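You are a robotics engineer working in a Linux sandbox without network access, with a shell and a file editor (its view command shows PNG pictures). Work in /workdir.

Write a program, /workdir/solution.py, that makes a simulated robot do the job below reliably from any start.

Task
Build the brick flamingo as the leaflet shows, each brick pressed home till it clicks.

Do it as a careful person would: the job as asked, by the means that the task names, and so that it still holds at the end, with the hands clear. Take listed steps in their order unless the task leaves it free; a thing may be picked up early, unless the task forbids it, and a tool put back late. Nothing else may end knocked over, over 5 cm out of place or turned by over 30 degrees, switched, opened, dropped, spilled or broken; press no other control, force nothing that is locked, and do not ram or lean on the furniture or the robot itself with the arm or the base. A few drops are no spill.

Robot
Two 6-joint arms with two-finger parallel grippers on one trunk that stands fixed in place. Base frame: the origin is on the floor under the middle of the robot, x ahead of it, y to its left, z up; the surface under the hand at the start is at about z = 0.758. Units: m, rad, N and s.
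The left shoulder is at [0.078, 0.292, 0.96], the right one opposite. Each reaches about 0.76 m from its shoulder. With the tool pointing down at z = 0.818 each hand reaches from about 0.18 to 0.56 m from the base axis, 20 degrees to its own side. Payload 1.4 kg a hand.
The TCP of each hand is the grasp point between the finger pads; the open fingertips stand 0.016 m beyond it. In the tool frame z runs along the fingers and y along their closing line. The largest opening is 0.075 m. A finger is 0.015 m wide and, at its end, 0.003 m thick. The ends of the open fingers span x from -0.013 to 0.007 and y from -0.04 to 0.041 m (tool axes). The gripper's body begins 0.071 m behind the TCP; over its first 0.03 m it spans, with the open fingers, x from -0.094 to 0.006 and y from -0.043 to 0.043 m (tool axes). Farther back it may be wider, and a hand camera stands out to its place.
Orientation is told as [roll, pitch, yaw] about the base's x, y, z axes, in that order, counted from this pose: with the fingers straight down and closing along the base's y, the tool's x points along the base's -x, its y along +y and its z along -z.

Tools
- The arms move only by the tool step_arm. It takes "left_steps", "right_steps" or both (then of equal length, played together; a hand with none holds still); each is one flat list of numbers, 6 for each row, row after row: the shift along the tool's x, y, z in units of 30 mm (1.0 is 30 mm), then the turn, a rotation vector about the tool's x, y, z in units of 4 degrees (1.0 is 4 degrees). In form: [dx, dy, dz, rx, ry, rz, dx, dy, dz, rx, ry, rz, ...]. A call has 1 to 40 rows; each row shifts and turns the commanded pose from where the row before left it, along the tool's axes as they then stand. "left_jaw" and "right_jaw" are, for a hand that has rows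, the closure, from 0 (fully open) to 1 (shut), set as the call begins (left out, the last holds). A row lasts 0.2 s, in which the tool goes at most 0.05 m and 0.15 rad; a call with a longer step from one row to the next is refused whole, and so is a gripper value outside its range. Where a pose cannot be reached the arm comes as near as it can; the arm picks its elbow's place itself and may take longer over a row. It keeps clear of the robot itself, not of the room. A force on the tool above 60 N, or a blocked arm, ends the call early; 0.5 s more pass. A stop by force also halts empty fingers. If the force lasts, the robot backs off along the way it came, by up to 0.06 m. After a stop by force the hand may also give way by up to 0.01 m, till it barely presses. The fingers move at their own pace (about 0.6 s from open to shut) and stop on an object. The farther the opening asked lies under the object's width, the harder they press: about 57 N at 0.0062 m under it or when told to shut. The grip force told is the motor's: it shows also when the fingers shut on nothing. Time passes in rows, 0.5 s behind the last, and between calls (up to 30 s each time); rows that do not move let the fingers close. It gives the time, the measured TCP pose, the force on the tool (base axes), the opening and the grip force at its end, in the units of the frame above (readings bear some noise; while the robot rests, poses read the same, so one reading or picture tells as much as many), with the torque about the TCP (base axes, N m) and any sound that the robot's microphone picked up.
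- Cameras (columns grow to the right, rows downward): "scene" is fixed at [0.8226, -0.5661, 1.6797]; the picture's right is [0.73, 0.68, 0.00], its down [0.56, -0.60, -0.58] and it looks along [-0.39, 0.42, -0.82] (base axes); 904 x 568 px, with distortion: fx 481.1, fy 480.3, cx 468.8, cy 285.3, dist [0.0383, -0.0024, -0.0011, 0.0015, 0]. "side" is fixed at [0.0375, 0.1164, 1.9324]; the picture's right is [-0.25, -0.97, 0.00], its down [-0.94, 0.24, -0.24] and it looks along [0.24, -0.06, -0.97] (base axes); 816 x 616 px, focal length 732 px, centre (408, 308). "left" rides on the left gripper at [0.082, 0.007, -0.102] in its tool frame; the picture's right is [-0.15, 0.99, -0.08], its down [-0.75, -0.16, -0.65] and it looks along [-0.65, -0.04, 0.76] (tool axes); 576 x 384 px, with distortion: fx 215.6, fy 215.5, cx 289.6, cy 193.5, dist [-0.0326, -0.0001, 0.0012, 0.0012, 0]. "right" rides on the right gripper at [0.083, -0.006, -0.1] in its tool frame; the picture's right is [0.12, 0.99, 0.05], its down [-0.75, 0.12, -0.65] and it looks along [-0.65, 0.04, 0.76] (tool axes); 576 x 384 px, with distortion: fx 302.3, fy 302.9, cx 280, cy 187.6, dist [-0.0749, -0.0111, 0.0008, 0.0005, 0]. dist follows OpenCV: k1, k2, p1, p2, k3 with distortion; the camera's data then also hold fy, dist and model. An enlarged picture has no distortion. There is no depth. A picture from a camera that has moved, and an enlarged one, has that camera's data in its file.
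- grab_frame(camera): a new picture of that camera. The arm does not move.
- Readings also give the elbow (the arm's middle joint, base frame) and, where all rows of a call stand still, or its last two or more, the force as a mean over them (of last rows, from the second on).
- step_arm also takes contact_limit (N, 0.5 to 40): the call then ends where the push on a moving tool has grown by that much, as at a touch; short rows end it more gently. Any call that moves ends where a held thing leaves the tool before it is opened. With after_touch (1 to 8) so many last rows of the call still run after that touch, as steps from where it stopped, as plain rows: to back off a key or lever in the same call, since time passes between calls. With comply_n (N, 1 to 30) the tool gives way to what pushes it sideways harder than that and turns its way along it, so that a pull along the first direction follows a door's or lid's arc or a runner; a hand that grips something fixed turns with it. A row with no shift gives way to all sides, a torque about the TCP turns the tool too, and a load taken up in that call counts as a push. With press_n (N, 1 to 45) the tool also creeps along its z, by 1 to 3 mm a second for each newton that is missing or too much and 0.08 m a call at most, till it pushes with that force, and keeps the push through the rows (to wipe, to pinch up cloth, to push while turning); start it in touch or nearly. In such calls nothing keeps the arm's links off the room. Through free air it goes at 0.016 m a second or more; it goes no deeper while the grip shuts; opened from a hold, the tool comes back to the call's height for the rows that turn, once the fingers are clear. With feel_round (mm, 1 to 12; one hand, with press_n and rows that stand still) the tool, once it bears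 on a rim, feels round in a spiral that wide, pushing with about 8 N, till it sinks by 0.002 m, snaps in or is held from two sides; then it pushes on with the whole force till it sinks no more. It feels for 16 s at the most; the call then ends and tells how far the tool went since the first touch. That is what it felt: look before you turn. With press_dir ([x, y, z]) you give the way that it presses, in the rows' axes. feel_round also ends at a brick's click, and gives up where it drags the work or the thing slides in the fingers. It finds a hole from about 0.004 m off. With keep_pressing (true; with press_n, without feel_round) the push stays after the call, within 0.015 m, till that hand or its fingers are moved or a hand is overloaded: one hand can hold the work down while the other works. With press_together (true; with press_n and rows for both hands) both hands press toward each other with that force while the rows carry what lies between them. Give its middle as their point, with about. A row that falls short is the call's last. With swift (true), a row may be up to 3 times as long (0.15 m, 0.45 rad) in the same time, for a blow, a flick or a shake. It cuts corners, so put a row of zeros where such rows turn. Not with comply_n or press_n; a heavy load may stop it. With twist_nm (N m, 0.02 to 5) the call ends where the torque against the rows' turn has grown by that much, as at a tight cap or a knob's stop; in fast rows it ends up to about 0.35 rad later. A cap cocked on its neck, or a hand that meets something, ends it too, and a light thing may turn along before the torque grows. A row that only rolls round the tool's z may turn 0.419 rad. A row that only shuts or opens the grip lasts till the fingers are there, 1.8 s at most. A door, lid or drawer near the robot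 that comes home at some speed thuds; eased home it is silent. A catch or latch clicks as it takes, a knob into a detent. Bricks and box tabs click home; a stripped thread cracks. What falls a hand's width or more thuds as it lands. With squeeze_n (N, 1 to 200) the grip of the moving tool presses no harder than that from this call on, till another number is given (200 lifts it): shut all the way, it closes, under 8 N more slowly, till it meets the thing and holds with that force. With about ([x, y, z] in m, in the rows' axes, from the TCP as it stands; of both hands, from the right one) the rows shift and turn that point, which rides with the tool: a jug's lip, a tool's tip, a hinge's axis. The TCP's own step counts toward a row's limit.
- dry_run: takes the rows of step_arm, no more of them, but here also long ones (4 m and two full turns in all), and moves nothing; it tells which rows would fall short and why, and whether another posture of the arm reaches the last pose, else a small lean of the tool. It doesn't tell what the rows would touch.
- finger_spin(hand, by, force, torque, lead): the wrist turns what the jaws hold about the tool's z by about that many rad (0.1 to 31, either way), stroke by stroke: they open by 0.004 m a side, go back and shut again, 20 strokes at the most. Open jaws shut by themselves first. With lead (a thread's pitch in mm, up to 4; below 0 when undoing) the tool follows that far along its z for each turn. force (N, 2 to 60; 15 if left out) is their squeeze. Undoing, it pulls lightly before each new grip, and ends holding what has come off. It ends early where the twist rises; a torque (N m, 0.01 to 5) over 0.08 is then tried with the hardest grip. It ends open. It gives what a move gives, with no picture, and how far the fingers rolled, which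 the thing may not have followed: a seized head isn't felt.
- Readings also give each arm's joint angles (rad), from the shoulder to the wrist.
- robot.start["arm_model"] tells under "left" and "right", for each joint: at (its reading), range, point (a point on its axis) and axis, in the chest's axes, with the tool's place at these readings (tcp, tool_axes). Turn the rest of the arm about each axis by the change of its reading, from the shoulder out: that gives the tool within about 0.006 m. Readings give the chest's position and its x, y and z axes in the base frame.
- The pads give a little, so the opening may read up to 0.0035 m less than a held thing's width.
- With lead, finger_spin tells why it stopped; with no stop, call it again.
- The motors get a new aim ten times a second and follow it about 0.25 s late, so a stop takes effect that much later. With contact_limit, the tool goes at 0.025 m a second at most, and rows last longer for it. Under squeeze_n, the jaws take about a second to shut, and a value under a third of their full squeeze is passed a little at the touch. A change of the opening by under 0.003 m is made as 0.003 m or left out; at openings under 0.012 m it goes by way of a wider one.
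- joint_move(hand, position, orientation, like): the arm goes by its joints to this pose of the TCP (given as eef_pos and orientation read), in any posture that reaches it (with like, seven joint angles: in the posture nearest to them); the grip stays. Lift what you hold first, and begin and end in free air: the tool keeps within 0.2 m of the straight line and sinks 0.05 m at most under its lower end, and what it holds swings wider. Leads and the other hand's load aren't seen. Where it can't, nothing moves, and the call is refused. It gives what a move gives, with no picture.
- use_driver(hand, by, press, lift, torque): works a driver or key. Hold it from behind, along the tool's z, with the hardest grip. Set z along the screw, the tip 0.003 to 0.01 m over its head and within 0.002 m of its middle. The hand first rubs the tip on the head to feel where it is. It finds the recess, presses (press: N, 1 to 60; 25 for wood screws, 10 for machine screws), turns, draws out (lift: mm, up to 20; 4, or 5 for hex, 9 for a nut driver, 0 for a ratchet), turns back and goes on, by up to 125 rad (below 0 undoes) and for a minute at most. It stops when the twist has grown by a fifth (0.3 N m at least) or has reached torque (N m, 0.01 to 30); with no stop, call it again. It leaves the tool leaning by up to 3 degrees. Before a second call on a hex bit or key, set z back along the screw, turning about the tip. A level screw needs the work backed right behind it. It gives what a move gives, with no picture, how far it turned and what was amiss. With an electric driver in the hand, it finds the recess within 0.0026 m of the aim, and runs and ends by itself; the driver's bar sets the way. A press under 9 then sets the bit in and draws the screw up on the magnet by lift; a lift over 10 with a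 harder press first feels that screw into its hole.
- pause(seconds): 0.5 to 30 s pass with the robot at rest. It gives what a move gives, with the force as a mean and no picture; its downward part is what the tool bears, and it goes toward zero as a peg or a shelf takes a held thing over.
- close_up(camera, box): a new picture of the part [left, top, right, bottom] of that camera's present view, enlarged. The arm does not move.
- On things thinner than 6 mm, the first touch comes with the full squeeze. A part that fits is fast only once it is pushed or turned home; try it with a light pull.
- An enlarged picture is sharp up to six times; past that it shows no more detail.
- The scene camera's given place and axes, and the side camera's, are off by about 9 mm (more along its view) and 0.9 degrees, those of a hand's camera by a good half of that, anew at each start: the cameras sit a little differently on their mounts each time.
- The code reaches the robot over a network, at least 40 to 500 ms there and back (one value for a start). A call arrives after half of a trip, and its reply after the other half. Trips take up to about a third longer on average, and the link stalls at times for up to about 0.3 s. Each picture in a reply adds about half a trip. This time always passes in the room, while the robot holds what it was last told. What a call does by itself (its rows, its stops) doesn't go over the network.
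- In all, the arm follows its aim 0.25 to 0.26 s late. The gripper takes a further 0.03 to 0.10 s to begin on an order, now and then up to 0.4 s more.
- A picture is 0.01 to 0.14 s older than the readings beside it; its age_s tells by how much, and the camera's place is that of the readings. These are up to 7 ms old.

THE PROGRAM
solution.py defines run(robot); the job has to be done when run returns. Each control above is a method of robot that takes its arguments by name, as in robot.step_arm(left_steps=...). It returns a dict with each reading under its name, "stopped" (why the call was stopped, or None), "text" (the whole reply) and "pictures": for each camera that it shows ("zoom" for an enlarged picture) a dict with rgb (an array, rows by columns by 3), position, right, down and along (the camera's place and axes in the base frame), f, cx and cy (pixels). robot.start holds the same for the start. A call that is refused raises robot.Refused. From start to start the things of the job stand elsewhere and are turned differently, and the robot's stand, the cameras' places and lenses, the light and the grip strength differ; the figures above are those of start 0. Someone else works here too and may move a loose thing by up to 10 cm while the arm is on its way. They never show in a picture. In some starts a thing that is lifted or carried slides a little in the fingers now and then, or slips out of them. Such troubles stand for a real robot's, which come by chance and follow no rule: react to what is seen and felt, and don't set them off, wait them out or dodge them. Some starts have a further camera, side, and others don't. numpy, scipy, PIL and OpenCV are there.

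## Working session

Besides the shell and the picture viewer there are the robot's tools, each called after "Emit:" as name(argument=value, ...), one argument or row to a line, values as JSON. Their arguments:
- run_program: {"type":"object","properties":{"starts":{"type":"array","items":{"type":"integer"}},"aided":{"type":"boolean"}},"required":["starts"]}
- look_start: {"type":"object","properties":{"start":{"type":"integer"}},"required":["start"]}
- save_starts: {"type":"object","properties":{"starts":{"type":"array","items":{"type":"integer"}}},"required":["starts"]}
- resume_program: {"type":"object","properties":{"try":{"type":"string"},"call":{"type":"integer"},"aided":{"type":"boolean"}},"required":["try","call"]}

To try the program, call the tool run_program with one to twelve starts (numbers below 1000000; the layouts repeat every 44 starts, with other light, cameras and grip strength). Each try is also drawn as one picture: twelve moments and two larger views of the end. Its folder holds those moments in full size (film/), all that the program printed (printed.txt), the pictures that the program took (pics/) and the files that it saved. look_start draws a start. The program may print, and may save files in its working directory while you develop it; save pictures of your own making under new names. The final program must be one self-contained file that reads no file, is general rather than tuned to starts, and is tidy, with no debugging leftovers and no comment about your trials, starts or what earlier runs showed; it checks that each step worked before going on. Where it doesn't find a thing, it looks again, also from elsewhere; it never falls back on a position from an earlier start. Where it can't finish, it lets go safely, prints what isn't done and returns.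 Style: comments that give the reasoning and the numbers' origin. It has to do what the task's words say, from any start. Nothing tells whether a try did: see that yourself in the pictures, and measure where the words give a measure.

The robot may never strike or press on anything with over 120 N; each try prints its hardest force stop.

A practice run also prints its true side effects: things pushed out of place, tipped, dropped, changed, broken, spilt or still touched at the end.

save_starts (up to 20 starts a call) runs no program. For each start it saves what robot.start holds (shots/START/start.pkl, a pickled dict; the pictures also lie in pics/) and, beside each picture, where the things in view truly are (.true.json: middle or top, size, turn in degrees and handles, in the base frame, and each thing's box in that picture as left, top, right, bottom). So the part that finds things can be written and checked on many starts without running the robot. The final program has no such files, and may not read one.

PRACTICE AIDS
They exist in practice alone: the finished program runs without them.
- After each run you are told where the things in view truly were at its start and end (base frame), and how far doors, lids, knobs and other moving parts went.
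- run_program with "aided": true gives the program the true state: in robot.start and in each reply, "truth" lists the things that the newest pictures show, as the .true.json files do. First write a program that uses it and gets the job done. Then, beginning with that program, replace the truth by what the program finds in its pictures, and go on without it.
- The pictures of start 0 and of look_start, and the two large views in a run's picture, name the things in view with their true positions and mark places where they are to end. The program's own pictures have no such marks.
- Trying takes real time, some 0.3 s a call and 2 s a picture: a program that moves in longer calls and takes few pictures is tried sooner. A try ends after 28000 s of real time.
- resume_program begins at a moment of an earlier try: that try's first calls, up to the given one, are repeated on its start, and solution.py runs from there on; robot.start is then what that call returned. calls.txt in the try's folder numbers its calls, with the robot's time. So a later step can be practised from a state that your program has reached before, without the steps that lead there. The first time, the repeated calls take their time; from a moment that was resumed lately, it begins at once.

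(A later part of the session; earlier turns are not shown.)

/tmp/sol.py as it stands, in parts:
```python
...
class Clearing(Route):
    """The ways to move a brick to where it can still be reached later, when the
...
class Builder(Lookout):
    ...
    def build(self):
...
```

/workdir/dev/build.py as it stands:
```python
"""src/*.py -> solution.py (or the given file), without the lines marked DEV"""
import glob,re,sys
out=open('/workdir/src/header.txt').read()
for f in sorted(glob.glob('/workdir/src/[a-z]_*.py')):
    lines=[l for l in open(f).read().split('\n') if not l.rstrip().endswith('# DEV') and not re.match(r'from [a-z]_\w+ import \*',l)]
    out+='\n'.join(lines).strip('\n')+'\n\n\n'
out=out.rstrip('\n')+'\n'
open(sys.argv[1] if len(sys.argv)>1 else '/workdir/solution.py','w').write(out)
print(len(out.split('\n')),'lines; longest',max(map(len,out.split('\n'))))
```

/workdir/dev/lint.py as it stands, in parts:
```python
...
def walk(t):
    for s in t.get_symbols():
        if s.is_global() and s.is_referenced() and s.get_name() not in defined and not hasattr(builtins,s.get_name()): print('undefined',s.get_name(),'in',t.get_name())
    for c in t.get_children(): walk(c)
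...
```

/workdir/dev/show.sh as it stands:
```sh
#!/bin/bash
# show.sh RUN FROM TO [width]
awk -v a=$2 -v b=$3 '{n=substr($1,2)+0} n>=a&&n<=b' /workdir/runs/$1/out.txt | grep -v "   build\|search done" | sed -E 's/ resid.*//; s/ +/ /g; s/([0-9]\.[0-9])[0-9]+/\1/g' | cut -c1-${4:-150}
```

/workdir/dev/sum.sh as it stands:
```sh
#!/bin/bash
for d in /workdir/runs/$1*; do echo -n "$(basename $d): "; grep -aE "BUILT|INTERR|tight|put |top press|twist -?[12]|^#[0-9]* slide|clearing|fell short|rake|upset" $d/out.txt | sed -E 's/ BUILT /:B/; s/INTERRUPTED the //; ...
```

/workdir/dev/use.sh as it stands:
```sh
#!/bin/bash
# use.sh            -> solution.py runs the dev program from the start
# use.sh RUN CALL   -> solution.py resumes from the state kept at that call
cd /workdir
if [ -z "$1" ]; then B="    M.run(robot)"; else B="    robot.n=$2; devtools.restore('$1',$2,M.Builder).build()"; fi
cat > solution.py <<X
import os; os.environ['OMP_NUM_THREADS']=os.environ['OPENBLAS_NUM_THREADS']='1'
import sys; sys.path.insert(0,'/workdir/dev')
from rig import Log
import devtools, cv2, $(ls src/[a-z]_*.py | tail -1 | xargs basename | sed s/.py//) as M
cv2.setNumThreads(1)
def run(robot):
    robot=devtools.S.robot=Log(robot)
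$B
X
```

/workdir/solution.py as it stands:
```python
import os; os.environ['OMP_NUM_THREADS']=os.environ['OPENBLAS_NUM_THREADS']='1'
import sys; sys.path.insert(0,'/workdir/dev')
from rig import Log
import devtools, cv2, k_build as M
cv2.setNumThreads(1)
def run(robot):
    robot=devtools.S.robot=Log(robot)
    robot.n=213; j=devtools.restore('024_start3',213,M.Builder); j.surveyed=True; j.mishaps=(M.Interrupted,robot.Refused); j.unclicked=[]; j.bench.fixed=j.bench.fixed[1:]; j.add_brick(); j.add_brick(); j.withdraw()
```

```bash
cd /workdir; dev/show.sh 026_start3 0 999 130
```

```text
#213 -- state, built 3 t 1.4 cpu 1.8
#213 slide plan 0.4 [0.0 0.0 0.0] 0.4 4.4 0
#213 plan (0.9)
#213 pick left orange round brick [385 260 755] lean [0.0] twist 0 pad [0.0 0.0 13] [-0.2 0.6 0.3 -0.9 0.0 -0.7]
#215 again orange round brick 0.7 True [1.1 1.1 3.1] 0.9 ((orange round brick 96)) 95.9
#217 down 0.7 [0.6 0.3 -0.1] [-1.6 0.2 7.8]
#221 settled [-1.4 -0.2 6.4]
#221 INTERRUPTED something keeps the fingers from the orange round brick
#223 -- state, built 3 t 16.4 cpu 2.5
#223 slide plan 0.4 [0.0 0.0 0.0] 0.4 4.4 0
#223 plan (1.2)
#223 pick left orange round brick [387 261 758] lean [0.0] twist 0 pad [0.0 0.0 16] [-0.0 0.5 0.3 -0.9 0.0 0.9]
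#225 again orange round brick 0.8 True [-2.1 -0.9 0.2] 0.9 ((orange round brick 106)) 106
#227 down 0.7 [0.8 -1.7 -0.8] [-3.3 0.9 4.5]
#231 settled [-2.4 0.3 3.8]
#234 hold 0.6 [5.1 1.4 -4.2 0.9 -0.3 23] 30.7
#234 deliver [inf inf inf 0.9] inf
#236 attach left orange round brick [-0.5 0.9 -0.4 -0.4 -0.0 -1.8] lean 0.9
#238 hold 0.8 [0.0 -0.0 0.2 -0.1 0.2 0.1] 30.7
#239 measure 0.9 0.9 off [1.3 2.1 31 -0.0 0.2 0.3] slip [0.1 0.3 0.0] place [-1.2 -2.1 0.7 -0.3] F 1.5
#241 measure 0.8 0.8 off [1.7 1.5 10 0.5 -0.1 -0.0] slip [-0.0 0.0 -0.0] place [-1.3 -0.5 -0.0 -0.0] F 0.4
#241 hover 0 miss 3.6 [1.1 3.4 4.3 1.2 -0.0 -0.0]
#243 measure 0.8 0.8 off [0.1 -2.6 10 -0.5 -0.2 0.2] slip [0.0 -0.0 0.0] place [0.2 0.2 -0.2 -0.0] F 1
#243 hover 1 miss 0.8 [-0.4 -0.7 4.3 0.1 -0.1 0.1]
#245 measure 0.8 0.8 off [1.1 -1.6 8.3 -0.4 0.0 -0.1] slip [-0.0 0.0 0.0] place [0.0 -0.3 0.3 0.0] F 0.7
#245 hover 2 miss 0.7 [0.6 -0.3 4.2 0.0 0.1 -0.1]
#246 landed
#247 measure 0.8 0.8 off [0.3 -0.0 3.5 -0.2 0.1 -0.1] slip [0.0 -0.0 0.0] place [0.5 0.6 -0.6 0.0] F 3.2
#248 press 12 click
#249 measure 0.7 0.8 off [0.2 0.0 0.3 -0.2 -0.0 -0.2] slip [-0.0 0.0 -0.0] place [0.4 0.1 0.3 -0.0] F 2.3
#252 BUILT 4
#252 -- state, built 4 t 75.4 cpu 5.6
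#252 slide plan 0.4 [0.0 0.0 0.0] 0.4 4.7 0
#252 plan (1.1)
#252 pick left orange round brick [466 630 758] lean [0.0] twist 0 pad [0.0 0.0 13] [0.7 1.1 -0.7 -0.4 -0.0 1.9]
#255 again orange round brick 0.8 True [0.2 -0.9 4.3] 0.2 ((orange round brick 110)) 110
#257 down 0.8 [1.1 -1.3 -0.7] [-0.1 1.1 3.6]
#261 settled [-0.0 0.0 1.2]
#264 hold 0.8 [0.0 0.7 -0.7 -0.3 0.2 -0.5] 30.7
#264 deliver [0.3 inf 0.3 0.4] inf
#266 attach left orange round brick [-0.3 0.8 -0.3 -0.5 -0.0 1.2] lean 0.4
#268 hold 0.7 [0.0 0.0 0.1 -0.0 -0.0 0.1] 30.7
#269 measure 0.7 0.8 off [0.5 -2.1 34 -0.3 0.1 0.2] slip [0.0 0.0 0.1] place [-0.8 1.9 -0.9 0.0] F 0.8
#271 measure 0.7 0.8 off [0.8 -2.7 11 -0.4 -0.4 0.2] slip [-0.0 -0.0 -0.0] place [-0.1 2.3 -0.5 -0.4] F 1.7
#271 hover 0 miss 3.7 [3.3 -1.6 4.1 -0.1 -1.3 0.1]
#273 measure 0.7 0.8 off [-0.1 -0.7 8.2 -0.1 0.8 0.2] slip [-0.0 0.0 -0.0] place [-0.0 0.0 -0.3 0.0] F 1.8
#273 hover 1 miss 1.3 [1.3 0.0 4.1 0.0 0.2 0.2]
#275 measure 0.7 0.8 off [-1.7 -1.1 9.3 -0.4 0.4 -0.1] slip [0.0 -0.0 -0.0] place [-0.0 -0.0 0.1 0.0] F 1.7
#275 hover 2 miss 0.3 [0.0 -0.2 4.2 -0.2 -0.2 -0.1]
#276 landed
#277 measure 0.7 0.8 off [-0.2 0.3 3.4 -0.2 -0.1 -0.0] slip [-0.0 -0.0 -0.0] place [0.4 -0.1 -0.2 -0.0] F 3
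#278 press 12 click
#279 measure 0.6 0.8 off [-0.2 0.2 0.1 -0.1 -0.1 -0.0] slip [-0.0 0.0 0.0] place [-0.3 -0.3 0.7 -0.0] F 4.1
#282 BUILT 5
```

```bash
cd /workdir && sed -i "s/if s.is_global() and/if t.get_name()!='top' and s.is_global() and/" dev/lint.py && dev/use.sh
```

```text
(no output)
```

Emit:
run_program(
  starts=[8,16,18,20,32,33,17,21,4,6,57,58],
)

```text
start 8: the program ran to its end; ended at 434 s after 220 calls; force stops 0; side effects: none; picture: runs/027_start8/film.png
truly, at the start (base frame, m): light blue base plate middle [0.542, 0.07, 0.759], turned -80.0 degrees; light green two-by-two building plate middle [0.454, -0.213, 0.764], turned 22.0 degrees; orange round brick middle [0.531, 0.572, 0.766], turned -59.0 degrees; orange round brick middle [0.334, 0.415, 0.766], turned -37.0 degrees; orange round brick middle [0.371, -0.233, 0.766], turned 160.0 degrees; orange round brick middle [0.409, -0.319, 0.771], turned 106.0 degrees; pink two-by-six brick middle [0.581, 0.404, 0.771], turned 93.0 degrees; pink two-by-four brick middle [0.643, -0.437, 0.766], turned -28.0 degrees; white two-by-two sloped brick middle [0.485, 0.206, 0.766], turned 144.0 degrees; pink round brick middle [0.371, 0.548, 0.766], turned 96.0 degrees; red two-by-two sloped brick middle [0.39, 0.007, 0.766], turned -117.0 degrees; pink round brick middle [0.369, -0.092, 0.766], turned 14.0 degrees; pink two-by-three brick middle [0.459, -0.138, 0.771], turned 165.0 degrees; white one-by-two brick middle [0.544, 0.207, 0.766], turned 22.0 degrees; black two-by-two sloped brick middle [0.399, 0.136, 0.766], turned 41.0 degrees; pink two-by-two building plate middle [0.489, 0.407, 0.764], turned 5.0 degrees
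truly, at the end (base frame, m): light blue base plate middle [0.396, -0.162, 0.783], turned -65.0 degrees; light green two-by-two building plate middle [0.452, -0.207, 0.794], turned 25.0 degrees; orange round brick middle [0.531, 0.572, 0.766], turned -59.0 degrees; orange round brick middle [0.334, 0.415, 0.766], turned -37.0 degrees; orange round brick middle [0.365, -0.229, 0.766], turned 168.0 degrees; orange round brick middle [0.41, -0.318, 0.771], turned 106.0 degrees; pink two-by-six brick middle [0.581, 0.404, 0.771], turned 93.0 degrees; pink two-by-four brick middle [0.643, -0.437, 0.766], turned -28.0 degrees; white two-by-two sloped brick middle [0.485, 0.206, 0.766], turned 144.0 degrees; pink round brick middle [0.371, 0.548, 0.766], turned 96.0 degrees; red two-by-two sloped brick middle [0.39, 0.007, 0.766], turned -117.0 degrees; pink round brick middle [0.369, -0.092, 0.766], turned 14.0 degrees; pink two-by-three brick middle [0.463, -0.136, 0.771], turned 163.0 degrees; white one-by-two brick middle [0.544, 0.207, 0.766], turned 22.0 degrees; black two-by-two sloped brick middle [0.414, 0.129, 0.766], turned 62.0 degrees; pink two-by-two building plate middle [0.489, 0.407, 0.764], turned 5.0 degrees
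Not finished, as the base plate was not found. Still to go on: green 2x2 plate, orange round brick, orange round brick, orange round brick, orange round brick, pink 2x6 brick, white slope, pink 2x4 brick, pink round brick, red slope, pink round brick, pink 2x3 brick, white 1x2 brick, black slope, pink 2x2 plate.

start 16: the program ran to its end; ended at 1399 s after 681 calls; force stops 0; side effects: none; picture: runs/027_start16/film.png
truly, at the start (base frame, m): light blue base plate middle [0.567, 0.057, 0.763], turned -96.0 degrees; light green two-by-two building plate middle [0.411, -0.285, 0.768], turned 77.0 degrees; orange round brick middle [0.664, 0.48, 0.77], turned -147.0 degrees; orange round brick middle [0.484, 0.33, 0.775], turned -65.0 degrees; orange round brick middle [0.427, -0.033, 0.77], turned 161.0 degrees; orange round brick middle [0.412, 0.077, 0.77], turned 125.0 degrees; pink two-by-six brick middle [0.52, 0.395, 0.775], turned 22.0 degrees; pink two-by-four brick middle [0.614, -0.101, 0.77], turned 156.0 degrees; white two-by-two sloped brick middle [0.422, 0.148, 0.77], turned 18.0 degrees; pink round brick middle [0.483, 0.22, 0.775], turned 22.0 degrees; red two-by-two sloped brick middle [0.656, -0.299, 0.77], turned -114.0 degrees; pink round brick middle [0.367, -0.039, 0.77], turned 95.0 degrees; pink two-by-three brick middle [0.449, -0.162, 0.775], turned 176.0 degrees; white one-by-two brick middle [0.534, 0.218, 0.775], turned -18.0 degrees; black two-by-two sloped brick middle [0.407, 0.248, 0.77], turned -117.0 degrees; pink two-by-two building plate middle [0.548, 0.304, 0.768], turned -56.0 degrees
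truly, at the end (base frame, m): light blue base plate middle [0.501, 0.092, 0.763], turned -92.0 degrees; light green two-by-two building plate middle [0.53, 0.027, 0.77], turned 87.0 degrees; orange round brick middle [0.502, 0.124, 0.795], turned 88.0 degrees; orange round brick middle [0.5, 0.076, 0.795], turned 178.0 degrees; orange round brick middle [0.502, 0.124, 0.776], turned -2.0 degrees; orange round brick middle [0.5, 0.076, 0.776], turned 88.0 degrees; pink two-by-six brick middle [0.501, 0.092, 0.814], turned 87.0 degrees; pink two-by-four brick middle [0.502, 0.108, 0.834], turned 87.0 degrees; white two-by-two sloped brick middle [0.499, 0.06, 0.834], turned -93.0 degrees; pink round brick middle [0.502, 0.124, 0.853], turned 88.0 degrees; red two-by-two sloped brick middle [0.501, 0.092, 0.853], turned -92.0 degrees; pink round brick middle [0.502, 0.124, 0.872], turned 177.0 degrees; pink two-by-three brick middle [0.503, 0.132, 0.891], turned -93.0 degrees; white one-by-two brick middle [0.502, 0.116, 0.911], turned -3.0 degrees; black two-by-two sloped brick middle [0.503, 0.14, 0.91], turned 87.0 degrees; pink two-by-two building plate middle [0.502, 0.124, 0.923], turned -92.0 degrees

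start 18: the program ran to its end; ended at 1130 s after 718 calls; force stops 0; side effects: none; picture: runs/027_start18/film.png
truly, at the start (base frame, m): light blue base plate middle [0.512, 0.015, 0.763], turned -81.0 degrees; light green two-by-two building plate middle [0.433, 0.295, 0.768], turned -179.0 degrees; orange round brick middle [0.524, 0.162, 0.769], turned -148.0 degrees; orange round brick middle [0.383, 0.014, 0.769], turned 86.0 degrees; orange round brick middle [0.396, -0.053, 0.769], turned -17.0 degrees; orange round brick middle [0.646, -0.275, 0.774], turned 128.0 degrees; pink two-by-six brick middle [0.404, 0.374, 0.774], turned 35.0 degrees; pink two-by-four brick middle [0.478, -0.493, 0.769], turned -97.0 degrees; white two-by-two sloped brick middle [0.592, 0.411, 0.769], turned -50.0 degrees; pink round brick middle [0.295, 0.255, 0.769], turned -113.0 degrees; red two-by-two sloped brick middle [0.631, -0.042, 0.769], turned -146.0 degrees; pink round brick middle [0.591, -0.309, 0.774], turned -47.0 degrees; pink two-by-three brick middle [0.417, -0.299, 0.769], turned 146.0 degrees; white one-by-two brick middle [0.439, 0.135, 0.769], turned 31.0 degrees; black two-by-two sloped brick middle [0.353, 0.475, 0.769], turned 86.0 degrees; pink two-by-two building plate middle [0.401, -0.13, 0.763], turned 116.0 degrees
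truly, at the end (base frame, m): light blue base plate middle [0.448, 0.096, 0.763], turned -82.0 degrees; light green two-by-two building plate middle [0.488, 0.037, 0.769], turned 98.0 degrees; orange round brick middle [0.45, 0.081, 0.776], turned 8.0 degrees; orange round brick middle [0.443, 0.128, 0.775], turned 98.0 degrees; orange round brick middle [0.45, 0.081, 0.795], turned 8.0 degrees; orange round brick middle [0.443, 0.128, 0.795], turned -172.0 degrees; pink two-by-six brick middle [0.448, 0.096, 0.814], turned -82.0 degrees; pink two-by-four brick middle [0.445, 0.112, 0.833], turned -82.0 degrees; white two-by-two sloped brick middle [0.452, 0.065, 0.833], turned -82.0 degrees; pink round brick middle [0.443, 0.128, 0.852], turned -172.0 degrees; red two-by-two sloped brick middle [0.448, 0.096, 0.852], turned -82.0 degrees; pink round brick middle [0.443, 0.128, 0.872], turned 98.0 degrees; pink two-by-three brick middle [0.442, 0.136, 0.891], turned 98.0 degrees; white one-by-two brick middle [0.444, 0.12, 0.91], turned -172.0 degrees; black two-by-two sloped brick middle [0.441, 0.144, 0.91], turned 98.0 degrees; pink two-by-two building plate middle [0.443, 0.128, 0.923], turned -172.0 degrees

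start 20: the program ran to its end; ended at 1661 s after 977 calls; force stops 0; side effects: none; picture: runs/027_start20/film.png
truly, at the start (base frame, m): light blue base plate middle [0.522, -0.004, 0.763], turned -87.0 degrees; light green two-by-two building plate middle [0.472, 0.313, 0.768], turned 26.0 degrees; orange round brick middle [0.342, 0.104, 0.77], turned 44.0 degrees; orange round brick middle [0.319, 0.245, 0.77], turned 44.0 degrees; orange round brick middle [0.428, -0.025, 0.77], turned 81.0 degrees; orange round brick middle [0.394, 0.052, 0.77], turned 23.0 degrees; pink two-by-six brick middle [0.535, 0.354, 0.775], turned 105.0 degrees; pink two-by-four brick middle [0.579, -0.354, 0.775], turned -44.0 degrees; white two-by-two sloped brick middle [0.394, 0.322, 0.775], turned -32.0 degrees; pink round brick middle [0.614, 0.12, 0.77], turned 14.0 degrees; red two-by-two sloped brick middle [0.653, -0.209, 0.775], turned -92.0 degrees; pink round brick middle [0.406, -0.129, 0.77], turned 144.0 degrees; pink two-by-three brick middle [0.653, -0.079, 0.77], turned -126.0 degrees; white one-by-two brick middle [0.46, -0.121, 0.77], turned -62.0 degrees; black two-by-two sloped brick middle [0.406, 0.513, 0.77], turned -22.0 degrees; pink two-by-two building plate middle [0.449, -0.324, 0.763], turned -112.0 degrees
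truly, at the end (base frame, m): light blue base plate middle [0.495, 0.065, 0.763], turned -87.0 degrees; light green two-by-two building plate middle [0.53, 0.003, 0.77], turned -177.0 degrees; orange round brick middle [0.496, 0.049, 0.795], turned 3.0 degrees; orange round brick middle [0.494, 0.097, 0.795], turned -87.0 degrees; orange round brick middle [0.494, 0.097, 0.776], turned -87.0 degrees; orange round brick middle [0.496, 0.049, 0.776], turned 3.0 degrees; pink two-by-six brick middle [0.495, 0.065, 0.815], turned -87.0 degrees; pink two-by-four brick middle [0.494, 0.081, 0.834], turned 93.0 degrees; white two-by-two sloped brick middle [0.497, 0.033, 0.834], turned -87.0 degrees; pink round brick middle [0.493, 0.097, 0.872], turned 3.0 degrees; red two-by-two sloped brick middle [0.495, 0.065, 0.853], turned -87.0 degrees; pink round brick middle [0.493, 0.097, 0.853], turned -177.0 degrees; pink two-by-three brick middle [0.492, 0.105, 0.891], turned 93.0 degrees; white one-by-two brick middle [0.493, 0.089, 0.911], turned -177.0 degrees; black two-by-two sloped brick middle [0.492, 0.113, 0.911], turned 93.0 degrees; pink two-by-two building plate middle [0.492, 0.097, 0.923], turned 93.0 degrees

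start 32: the program ran to its end; ended at 1591 s after 854 calls; force stops 0; side effects: none; picture: runs/027_start32/film.png
truly, at the start (base frame, m): light blue base plate middle [0.54, 0.061, 0.769], turned -99.0 degrees; light green two-by-two building plate middle [0.434, 0.312, 0.774], turned 97.0 degrees; orange round brick middle [0.369, 0.048, 0.776], turned -57.0 degrees; orange round brick middle [0.267, 0.466, 0.776], turned 73.0 degrees; orange round brick middle [0.521, -0.262, 0.781], turned 120.0 degrees; orange round brick middle [0.722, -0.194, 0.776], turned 164.0 degrees; pink two-by-six brick middle [0.421, 0.399, 0.781], turned -27.0 degrees; pink two-by-four brick middle [0.586, -0.122, 0.781], turned -14.0 degrees; white two-by-two sloped brick middle [0.307, 0.216, 0.776], turned -180.0 degrees; pink round brick middle [0.418, 0.123, 0.776], turned -3.0 degrees; red two-by-two sloped brick middle [0.472, -0.066, 0.776], turned -9.0 degrees; pink round brick middle [0.599, -0.184, 0.781], turned 119.0 degrees; pink two-by-three brick middle [0.527, -0.173, 0.781], turned 96.0 degrees; white one-by-two brick middle [0.508, 0.375, 0.781], turned -61.0 degrees; black two-by-two sloped brick middle [0.444, -0.016, 0.776], turned 97.0 degrees; pink two-by-two building plate middle [0.415, -0.239, 0.769], turned -4.0 degrees
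truly, at the end (base frame, m): light blue base plate middle [0.539, 0.058, 0.769], turned -99.0 degrees; light green two-by-two building plate middle [0.56, -0.011, 0.776], turned 80.0 degrees; orange round brick middle [0.537, 0.042, 0.782], turned -99.0 degrees; orange round brick middle [0.544, 0.089, 0.782], turned -99.0 degrees; orange round brick middle [0.537, 0.042, 0.801], turned 171.0 degrees; orange round brick middle [0.544, 0.089, 0.801], turned 171.0 degrees; pink two-by-six brick middle [0.539, 0.058, 0.821], turned 81.0 degrees; pink two-by-four brick middle [0.542, 0.073, 0.84], turned 81.0 degrees; white two-by-two sloped brick middle [0.534, 0.026, 0.84], turned -99.0 degrees; pink round brick middle [0.545, 0.089, 0.859], turned 171.0 degrees; red two-by-two sloped brick middle [0.539, 0.057, 0.859], turned -99.0 degrees; pink round brick middle [0.545, 0.089, 0.878], turned -100.0 degrees; pink two-by-three brick middle [0.546, 0.097, 0.897], turned -100.0 degrees; white one-by-two brick middle [0.544, 0.081, 0.917], turned -10.0 degrees; black two-by-two sloped brick middle [0.444, -0.016, 0.776], turned 97.0 degrees; pink two-by-two building plate middle [0.415, -0.239, 0.769], turned -4.0 degrees
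Not finished, as the black slope cannot be brought to its place. Still to go on: black slope, pink 2x2 plate.

start 33: the program ran to its end; ended at 1331 s after 769 calls; force stops 0; side effects: none; picture: runs/027_start33/film.png
truly, at the start (base frame, m): light blue base plate middle [0.513, 0.038, 0.763], turned -71.0 degrees; light green two-by-two building plate middle [0.556, 0.322, 0.768], turned -77.0 degrees; orange round brick middle [0.402, 0.268, 0.769], turned 40.0 degrees; orange round brick middle [0.459, 0.395, 0.774], turned -122.0 degrees; orange round brick middle [0.622, -0.03, 0.769], turned 99.0 degrees; orange round brick middle [0.397, 0.146, 0.769], turned 179.0 degrees; pink two-by-six brick middle [0.716, 0.311, 0.769], turned -58.0 degrees; pink two-by-four brick middle [0.58, -0.195, 0.774], turned 29.0 degrees; white two-by-two sloped brick middle [0.637, 0.363, 0.774], turned -112.0 degrees; pink round brick middle [0.558, 0.494, 0.769], turned 13.0 degrees; red two-by-two sloped brick middle [0.458, -0.292, 0.774], turned -152.0 degrees; pink round brick middle [0.36, -0.22, 0.769], turned 42.0 degrees; pink two-by-three brick middle [0.428, -0.093, 0.769], turned -30.0 degrees; white one-by-two brick middle [0.512, -0.086, 0.769], turned -168.0 degrees; black two-by-two sloped brick middle [0.632, 0.051, 0.769], turned 32.0 degrees; pink two-by-two building plate middle [0.351, -0.309, 0.763], turned -140.0 degrees
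truly, at the end (base frame, m): light blue base plate middle [0.453, 0.047, 0.763], turned -71.0 degrees; light green two-by-two building plate middle [0.504, -0.004, 0.769], turned -71.0 degrees; orange round brick middle [0.443, 0.077, 0.776], turned -71.0 degrees; orange round brick middle [0.459, 0.032, 0.795], turned 19.0 degrees; orange round brick middle [0.443, 0.077, 0.795], turned -161.0 degrees; orange round brick middle [0.459, 0.032, 0.776], turned 19.0 degrees; pink two-by-six brick middle [0.453, 0.047, 0.814], turned -71.0 degrees; pink two-by-four brick middle [0.448, 0.062, 0.833], turned 109.0 degrees; white two-by-two sloped brick middle [0.464, 0.017, 0.833], turned -71.0 degrees; pink round brick middle [0.443, 0.077, 0.872], turned -71.0 degrees; red two-by-two sloped brick middle [0.453, 0.047, 0.853], turned -71.0 degrees; pink round brick middle [0.443, 0.077, 0.852], turned 19.0 degrees; pink two-by-three brick middle [0.441, 0.085, 0.891], turned -71.0 degrees; white one-by-two brick middle [0.446, 0.07, 0.91], turned -161.0 degrees; black two-by-two sloped brick middle [0.438, 0.093, 0.91], turned 109.0 degrees; pink two-by-two building plate middle [0.443, 0.078, 0.923], turned 19.0 degrees

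start 17: the program ran to its end; ended at 1524 s after 813 calls; force stops 0; side effects: none; picture: runs/027_start17/film.png
truly, at the start (base frame, m): light blue base plate middle [0.385, 0.043, 0.775], turned -63.0 degrees; light green two-by-two building plate middle [0.336, 0.287, 0.78], turned -105.0 degrees; orange round brick middle [0.188, 0.321, 0.781], turned 97.0 degrees; orange round brick middle [0.237, 0.173, 0.781], turned 2.0 degrees; orange round brick middle [0.296, -0.023, 0.781], turned 152.0 degrees; orange round brick middle [0.331, -0.117, 0.781], turned 76.0 degrees; pink two-by-six brick middle [0.581, 0.437, 0.781], turned -94.0 degrees; pink two-by-four brick middle [0.549, -0.068, 0.781], turned -15.0 degrees; white two-by-two sloped brick middle [0.271, 0.069, 0.781], turned 127.0 degrees; pink round brick middle [0.276, 0.52, 0.781], turned -178.0 degrees; red two-by-two sloped brick middle [0.459, -0.105, 0.781], turned 14.0 degrees; pink round brick middle [0.368, -0.399, 0.781], turned 100.0 degrees; pink two-by-three brick middle [0.524, 0.046, 0.781], turned 118.0 degrees; white one-by-two brick middle [0.343, 0.541, 0.781], turned 96.0 degrees; black two-by-two sloped brick middle [0.329, 0.22, 0.786], turned -123.0 degrees; pink two-by-two building plate middle [0.614, -0.43, 0.775], turned -107.0 degrees
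truly, at the end (base frame, m): light blue base plate middle [0.38, 0.047, 0.775], turned -61.0 degrees; light green two-by-two building plate middle [0.439, 0.007, 0.781], turned -61.0 degrees; orange round brick middle [0.364, 0.075, 0.807], turned -61.0 degrees; orange round brick middle [0.388, 0.033, 0.807], turned 29.0 degrees; orange round brick middle [0.388, 0.033, 0.788], turned 29.0 degrees; orange round brick middle [0.364, 0.075, 0.788], turned -61.0 degrees; pink two-by-six brick middle [0.38, 0.047, 0.826], turned 119.0 degrees; pink two-by-four brick middle [0.372, 0.061, 0.845], turned 119.0 degrees; white two-by-two sloped brick middle [0.395, 0.019, 0.845], turned -61.0 degrees; pink round brick middle [0.364, 0.075, 0.884], turned 29.0 degrees; red two-by-two sloped brick middle [0.38, 0.047, 0.864], turned -61.0 degrees; pink round brick middle [0.364, 0.075, 0.864], turned 29.0 degrees; pink two-by-three brick middle [0.36, 0.082, 0.903], turned 119.0 degrees; white one-by-two brick middle [0.368, 0.069, 0.922], turned 29.0 degrees; black two-by-two sloped brick middle [0.356, 0.09, 0.922], turned 119.0 degrees; pink two-by-two building plate middle [0.364, 0.076, 0.935], turned 28.0 degrees

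start 21: the program ran to its end; ended at 1377 s after 815 calls; force stops 0; side effects: none; picture: runs/027_start21/film.png
truly, at the start (base frame, m): light blue base plate middle [0.45, -0.126, 0.765], turned -104.0 degrees; light green two-by-two building plate middle [0.499, 0.193, 0.77], turned -153.0 degrees; orange round brick middle [0.473, 0.036, 0.772], turned 12.0 degrees; orange round brick middle [0.584, 0.112, 0.777], turned 92.0 degrees; orange round brick middle [0.332, -0.518, 0.772], turned -17.0 degrees; orange round brick middle [0.47, 0.113, 0.777], turned 176.0 degrees; pink two-by-six brick middle [0.589, 0.243, 0.777], turned -121.0 degrees; pink two-by-four brick middle [0.439, -0.298, 0.777], turned -54.0 degrees; white two-by-two sloped brick middle [0.327, -0.321, 0.777], turned -180.0 degrees; pink round brick middle [0.541, 0.369, 0.772], turned 150.0 degrees; red two-by-two sloped brick middle [0.213, -0.376, 0.772], turned 86.0 degrees; pink round brick middle [0.34, -0.12, 0.772], turned 167.0 degrees; pink two-by-three brick middle [0.404, -0.352, 0.777], turned 94.0 degrees; white one-by-two brick middle [0.376, 0.0, 0.772], turned 4.0 degrees; black two-by-two sloped brick middle [0.262, -0.118, 0.772], turned 117.0 degrees; pink two-by-two building plate middle [0.513, -0.355, 0.765], turned -22.0 degrees
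truly, at the end (base frame, m): light blue base plate middle [0.453, -0.131, 0.765], turned -102.0 degrees; light green two-by-two building plate middle [0.435, -0.062, 0.772], turned 168.0 degrees; orange round brick middle [0.456, -0.115, 0.778], turned 168.0 degrees; orange round brick middle [0.446, -0.162, 0.798], turned -102.0 degrees; orange round brick middle [0.446, -0.162, 0.778], turned 168.0 degrees; orange round brick middle [0.457, -0.115, 0.798], turned -102.0 degrees; pink two-by-six brick middle [0.453, -0.131, 0.817], turned 78.0 degrees; pink two-by-four brick middle [0.45, -0.147, 0.836], turned 78.0 degrees; white two-by-two sloped brick middle [0.46, -0.1, 0.836], turned 78.0 degrees; pink round brick middle [0.447, -0.162, 0.874], turned 77.0 degrees; red two-by-two sloped brick middle [0.454, -0.131, 0.855], turned 78.0 degrees; pink round brick middle [0.447, -0.162, 0.855], turned 168.0 degrees; pink two-by-three brick middle [0.445, -0.17, 0.894], turned -103.0 degrees; white one-by-two brick middle [0.449, -0.155, 0.913], turned -13.0 degrees; black two-by-two sloped brick middle [0.443, -0.178, 0.913], turned -103.0 degrees; pink two-by-two building plate middle [0.447, -0.163, 0.926], turned -12.0 degrees

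start 4: the program ran to its end; ended at 671 s after 398 calls; force stops 0; side effects: none; picture: runs/027_start4/film.png
truly, at the start (base frame, m): light blue base plate middle [0.49, 0.187, 0.761], turned -87.0 degrees; light green two-by-two building plate middle [0.44, 0.411, 0.766], turned 122.0 degrees; orange round brick middle [0.39, 0.196, 0.768], turned -151.0 degrees; orange round brick middle [0.73, 0.473, 0.768], turned -147.0 degrees; orange round brick middle [0.405, 0.48, 0.773], turned -163.0 degrees; orange round brick middle [0.546, -0.307, 0.768], turned -43.0 degrees; pink two-by-six brick middle [0.334, 0.567, 0.768], turned 41.0 degrees; pink two-by-four brick middle [0.573, 0.037, 0.768], turned 9.0 degrees; white two-by-two sloped brick middle [0.332, 0.132, 0.768], turned -7.0 degrees; pink round brick middle [0.575, -0.212, 0.773], turned 15.0 degrees; red two-by-two sloped brick middle [0.415, -0.322, 0.768], turned 107.0 degrees; pink round brick middle [0.478, -0.317, 0.768], turned -141.0 degrees; pink two-by-three brick middle [0.4, 0.115, 0.768], turned -109.0 degrees; white one-by-two brick middle [0.603, 0.458, 0.768], turned 82.0 degrees; black two-by-two sloped brick middle [0.487, 0.603, 0.768], turned -174.0 degrees; pink two-by-two building plate middle [0.495, 0.043, 0.761], turned -170.0 degrees
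truly, at the end (base frame, m): light blue base plate middle [0.482, 0.186, 0.761], turned -88.0 degrees; light green two-by-two building plate middle [0.516, 0.123, 0.768], turned -88.0 degrees; orange round brick middle [0.482, 0.17, 0.774], turned 2.0 degrees; orange round brick middle [0.73, 0.473, 0.768], turned -147.0 degrees; orange round brick middle [0.481, 0.218, 0.774], turned -178.0 degrees; orange round brick middle [0.482, 0.17, 0.793], turned 1.0 degrees; pink two-by-six brick middle [0.334, 0.567, 0.768], turned 41.0 degrees; pink two-by-four brick middle [0.573, 0.037, 0.768], turned 9.0 degrees; white two-by-two sloped brick middle [0.332, 0.132, 0.768], turned -7.0 degrees; pink round brick middle [0.575, -0.212, 0.773], turned 15.0 degrees; red two-by-two sloped brick middle [0.415, -0.322, 0.768], turned 107.0 degrees; pink round brick middle [0.478, -0.317, 0.768], turned -141.0 degrees; pink two-by-three brick middle [0.4, 0.115, 0.768], turned -109.0 degrees; white one-by-two brick middle [0.603, 0.458, 0.768], turned 82.0 degrees; black two-by-two sloped brick middle [0.487, 0.603, 0.768], turned -174.0 degrees; pink two-by-two building plate middle [0.495, 0.043, 0.761], turned -170.0 degrees
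Not finished, as the orange round brick cannot be brought to its place. Still to go on: orange round brick, pink 2x6 brick, white slope, pink 2x4 brick, pink round brick, red slope, pink round brick, pink 2x3 brick, white 1x2 brick, black slope, pink 2x2 plate.

start 6: the program ran to its end; ended at 1243 s after 677 calls; force stops 0; side effects: none; picture: runs/027_start6/film.png
truly, at the start (base frame, m): light blue base plate middle [0.458, 0.025, 0.766], turned -74.0 degrees; light green two-by-two building plate middle [0.398, 0.282, 0.771], turned -75.0 degrees; orange round brick middle [0.499, 0.184, 0.777], turned 55.0 degrees; orange round brick middle [0.312, 0.068, 0.772], turned -99.0 degrees; orange round brick middle [0.675, -0.242, 0.777], turned 111.0 degrees; orange round brick middle [0.349, -0.138, 0.772], turned -164.0 degrees; pink two-by-six brick middle [0.636, 0.394, 0.775], turned 20.0 degrees; pink two-by-four brick middle [0.443, -0.474, 0.772], turned 88.0 degrees; white two-by-two sloped brick middle [0.336, 0.198, 0.777], turned -156.0 degrees; pink round brick middle [0.557, 0.074, 0.772], turned -30.0 degrees; red two-by-two sloped brick middle [0.449, -0.113, 0.772], turned -166.0 degrees; pink round brick middle [0.436, -0.176, 0.777], turned 1.0 degrees; pink two-by-three brick middle [0.577, -0.049, 0.772], turned 128.0 degrees; white one-by-two brick middle [0.38, -0.033, 0.772], turned -52.0 degrees; black two-by-two sloped brick middle [0.521, -0.105, 0.772], turned 176.0 degrees; pink two-by-two building plate middle [0.55, -0.344, 0.771], turned 6.0 degrees
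truly, at the end (base frame, m): light blue base plate middle [0.46, 0.025, 0.766], turned -76.0 degrees; light green two-by-two building plate middle [0.507, -0.03, 0.772], turned -166.0 degrees; orange round brick middle [0.453, 0.056, 0.779], turned -166.0 degrees; orange round brick middle [0.464, 0.009, 0.779], turned 104.0 degrees; orange round brick middle [0.453, 0.056, 0.798], turned 14.0 degrees; orange round brick middle [0.464, 0.009, 0.798], turned 104.0 degrees; pink two-by-six brick middle [0.46, 0.025, 0.817], turned -76.0 degrees; pink two-by-four brick middle [0.456, 0.04, 0.836], turned 104.0 degrees; white two-by-two sloped brick middle [0.468, -0.006, 0.837], turned -76.0 degrees; pink round brick middle [0.453, 0.056, 0.856], turned 14.0 degrees; red two-by-two sloped brick middle [0.46, 0.025, 0.856], turned -76.0 degrees; pink round brick middle [0.453, 0.056, 0.875], turned -166.0 degrees; pink two-by-three brick middle [0.451, 0.064, 0.894], turned 104.0 degrees; white one-by-two brick middle [0.455, 0.048, 0.913], turned -166.0 degrees; black two-by-two sloped brick middle [0.449, 0.071, 0.913], turned 104.0 degrees; pink two-by-two building plate middle [0.453, 0.056, 0.926], turned 14.0 degrees

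start 57: the program ran to its end; ended at 1102 s after 692 calls; force stops 0; side effects: none; picture: runs/027_start57/film.png
truly, at the start (base frame, m): light blue base plate middle [0.364, 0.142, 0.768], turned -91.0 degrees; light green two-by-two building plate middle [0.305, 0.362, 0.773], turned -2.0 degrees; orange round brick middle [0.239, 0.16, 0.774], turned -18.0 degrees; orange round brick middle [0.176, 0.558, 0.774], turned -121.0 degrees; orange round brick middle [0.507, -0.045, 0.779], turned 5.0 degrees; orange round brick middle [0.372, -0.385, 0.774], turned -177.0 degrees; pink two-by-six brick middle [0.461, 0.503, 0.776], turned -90.0 degrees; pink two-by-four brick middle [0.456, 0.024, 0.774], turned -118.0 degrees; white two-by-two sloped brick middle [0.249, 0.057, 0.774], turned 156.0 degrees; pink round brick middle [0.268, 0.246, 0.782], turned 152.0 degrees; red two-by-two sloped brick middle [0.277, -0.019, 0.774], turned -130.0 degrees; pink round brick middle [0.44, -0.232, 0.779], turned -128.0 degrees; pink two-by-three brick middle [0.573, -0.37, 0.774], turned 129.0 degrees; white one-by-two brick middle [0.181, 0.264, 0.774], turned 125.0 degrees; black two-by-two sloped brick middle [0.467, 0.161, 0.774], turned -174.0 degrees; pink two-by-two building plate middle [0.378, 0.013, 0.768], turned 32.0 degrees
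truly, at the end (base frame, m): light blue base plate middle [0.363, 0.142, 0.768], turned -91.0 degrees; light green two-by-two building plate middle [0.393, 0.078, 0.774], turned -1.0 degrees; orange round brick middle [0.363, 0.174, 0.8], turned -91.0 degrees; orange round brick middle [0.363, 0.174, 0.781], turned 179.0 degrees; orange round brick middle [0.362, 0.126, 0.781], turned 179.0 degrees; orange round brick middle [0.362, 0.126, 0.8], turned 89.0 degrees; pink two-by-six brick middle [0.363, 0.142, 0.819], turned 89.0 degrees; pink two-by-four brick middle [0.363, 0.158, 0.838], turned 89.0 degrees; white two-by-two sloped brick middle [0.362, 0.11, 0.838], turned -91.0 degrees; pink round brick middle [0.363, 0.174, 0.857], turned 89.0 degrees; red two-by-two sloped brick middle [0.362, 0.143, 0.858], turned -91.0 degrees; pink round brick middle [0.363, 0.174, 0.877], turned -91.0 degrees; pink two-by-three brick middle [0.363, 0.182, 0.896], turned -91.0 degrees; white one-by-two brick middle [0.363, 0.166, 0.915], turned 179.0 degrees; black two-by-two sloped brick middle [0.363, 0.19, 0.915], turned 88.0 degrees; pink two-by-two building plate middle [0.363, 0.174, 0.928], turned -92.0 degrees

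start 58: the program ran to its end; ended at 1558 s after 847 calls; force stops 0; side effects: none; picture: runs/027_start58/film.png
truly, at the start (base frame, m): light blue base plate middle [0.393, 0.085, 0.756], turned -96.0 degrees; light green two-by-two building plate middle [0.368, 0.397, 0.761], turned -83.0 degrees; orange round brick middle [0.243, 0.204, 0.762], turned -164.0 degrees; orange round brick middle [0.382, 0.331, 0.767], turned -145.0 degrees; orange round brick middle [0.453, -0.295, 0.77], turned 42.0 degrees; orange round brick middle [0.459, -0.013, 0.762], turned -20.0 degrees; pink two-by-six brick middle [0.46, 0.39, 0.767], turned -94.0 degrees; pink two-by-four brick middle [0.551, -0.149, 0.762], turned -87.0 degrees; white two-by-two sloped brick middle [0.308, 0.544, 0.762], turned 32.0 degrees; pink round brick middle [0.407, 0.221, 0.762], turned -91.0 degrees; red two-by-two sloped brick middle [0.295, -0.012, 0.762], turned -152.0 degrees; pink round brick middle [0.264, 0.082, 0.762], turned 116.0 degrees; pink two-by-three brick middle [0.317, -0.348, 0.762], turned -106.0 degrees; white one-by-two brick middle [0.202, 0.409, 0.762], turned 36.0 degrees; black two-by-two sloped brick middle [0.53, 0.477, 0.762], turned -34.0 degrees; pink two-by-two building plate middle [0.338, -0.126, 0.761], turned 112.0 degrees
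truly, at the end (base frame, m): light blue base plate middle [0.443, 0.102, 0.756], turned -144.0 degrees; light green two-by-two building plate middle [0.41, 0.039, 0.762], turned 126.0 degrees; orange round brick middle [0.469, 0.121, 0.768], turned -54.0 degrees; orange round brick middle [0.43, 0.093, 0.788], turned -54.0 degrees; orange round brick middle [0.469, 0.121, 0.788], turned -144.0 degrees; orange round brick middle [0.43, 0.093, 0.768], turned 36.0 degrees; pink two-by-six brick middle [0.443, 0.102, 0.807], turned -144.0 degrees; pink two-by-four brick middle [0.456, 0.112, 0.826], turned 36.0 degrees; white two-by-two sloped brick middle [0.417, 0.084, 0.826], turned -144.0 degrees; pink round brick middle [0.469, 0.121, 0.845], turned -54.0 degrees; red two-by-two sloped brick middle [0.443, 0.102, 0.845], turned -144.0 degrees; pink round brick middle [0.469, 0.121, 0.864], turned 36.0 degrees; pink two-by-three brick middle [0.476, 0.126, 0.884], turned 36.0 degrees; white one-by-two brick middle [0.463, 0.117, 0.903], turned 125.0 degrees; black two-by-two sloped brick middle [0.482, 0.131, 0.903], turned 36.0 degrees; pink two-by-two building plate middle [0.469, 0.121, 0.916], turned 126.0 degrees
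```

```bash
cd /workdir; dev/sum.sh 027
```

```text
027_start16: 108 slide|168:B1|199:B2|226:B3|253:B4|264 put|303:B5|344:B6|374:B7|384 INTERRUPTED something keeps the fingers from the pink 2x4 brick|397 put|437:B8|466:B9|466 twist 15|479 put|512:B10|546:B11|559 put|595:B12|624:B13|651:B14|679:B15
027_start17: 173:B1|201:B2|230:B3|256:B4|290:B5|290 twist 15|301 put|362:B6|403:B7|441:B8|471:B9|480 fingers did not shut on the sides of the red slope|490 INTERRUPTED something keeps the fingers from the red slope|502 fingers did not shut on the sides of the red slope|514 fingers did not shut on the sides of the red slope|524 fingers did not shut on the sides of the red slope|534 INTERRUPTED something keeps the fingers from the red slope|599:B10|631:B11|678:B12|722:B13|750:B14|756 pink 2x2 plate is not between the fingers|760 pink 2x2 plate is no longer there|775 put|811:B15
027_start18: 126 clearing|134 put|140 slide|195:B1|224:B2|255:B3|281:B4|310:B5|340:B6|342 white slope is no longer there|357 put|389:B7|402 put|442:B8|469:B9|482 put|523:B10|536 put|574:B11|585 put|622:B12|652:B13|654 black slope is no longer there|688:B14|716:B15
027_start20: 240 slide|246 slide|267 fingers did not shut on the sides of the green 2x2 plate|275 fingers did not shut on the sides of the green 2x2 plate|285 left arm stopped: stopped in row 2 (left hand): the held thing left th|295 fingers did not shut on the sides of the green 2x2 plate|306 fingers did not shut on the sides of the green 2x2 plate|316 put|364:B1|395:B2|422:B3|449:B4|475:B5|510:B6|542:B7|555 put|565 pink 2x4 brick is no longer there|615:B8|617 pink round brick has moved|628 INTERRUPTED something keeps the fingers from the pink round brick|659:B9|659 twist 15|672 put|682 red slope is no longer there|717:B10|719 pink round brick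 is no longer there|751:B11|764 put|774 pink 2x3 brick is no longer there|784 pink 2x3 brick is no longer there|819:B12|821 white 1x2 brick is no longer there|838 put|881:B13|911:B14|922 put|938 put|975:B15
027_start21: 20    fell short the left arm stopped:|160:B1|188:B2|219:B3|232 put|271:B4|284 put|318:B5|331 put|368:B6|376 put|409:B7|448:B8|478:B9|478 twist 15|489 put|522:B10|532 put|568:B11|595:B12|630 white 1x2 brick has not stayed on its studs|683:B13|740    top press 26 False|748    top press 40 True|749:B14|757 INTERRUPTED something keeps the fingers from the pink 2x2 plate|767 INTERRUPTED something keeps the fingers from the pink 2x2 plate|777 INTERRUPTED something keeps the fingers from the pink 2x2 plate|787 INTERRUPTED something keeps the fingers from the pink 2x2 plate|813:B15
027_start32: 145:B1|179:B2|209:B3|237:B4|241 orange round brick is not between the fingers|245 orange round brick is no longer there|260 put|293:B5|325:B6|335 put|349 put|366 put|383 put|400 put|415 put|432 put|449 put|464 put|478 put|493 put|507 put|523 put|568:B7|581 put|614:B8|639:B9|652 put|683:B10|696 put|730:B11|740 put|808:B12|852:B13
027_start33: 132 slide|184:B1|208:B2|233:B3|264:B4|266 orange round brick is no longer there|280 put|316:B5|316 twist 15|318 pink 2x6 brick is no longer there|322 twist 28|324 pink 2x6 brick is no longer there|328 twist 15|339 put|380:B6|391 put|442:B7|468:B8|494:B9|504 put|541:B10|552 put|585:B11|626:B12|650:B13|661 put|700:B14|713 put|767:B15
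027_start4: 290:B1|320:B2|350:B3|362 put|396:B4
027_start57: 131 clearing|143 put|175:B1|177 orange round brick is no longer there|208:B2|236:B3|263:B4|309:B5|339:B6|366:B7|407:B8|433:B9|462:B10|475 put|509:B11|522 put|559:B12|559 twist 28|570 put|608:B13|653    top press 26 False|660    top press 40 True|661:B14|690:B15
027_start58: 153:B1|165 model has moved|185:B2|219:B3|242:B4|255 put|290:B5|322:B6|380:B7|397 brick's place is out of reach with this grip|404 brick's place is out of reach with this grip|406 put|449:B8|479:B9|513:B10|542:B11|663 pink 2x3 brick did not go onto its studs|665 put|675 pink 2x3 brick is no longer there|702 pink 2x3 brick could not be lined up with its studs|728:B12|737 put|774:B13|802:B14|845:B15
027_start6: 190:B1|216:B2|243:B3|273:B4|300:B5|332:B6|361:B7|395:B8|423:B9|455:B10|487:B11|511:B12|594:B13|598 black slope is no longer there|611 put|650:B14|675:B15
027_start8: 112 slide|156 right arm stopped: stopped in row 40 (right hand): the arm was blocked|213 put
```

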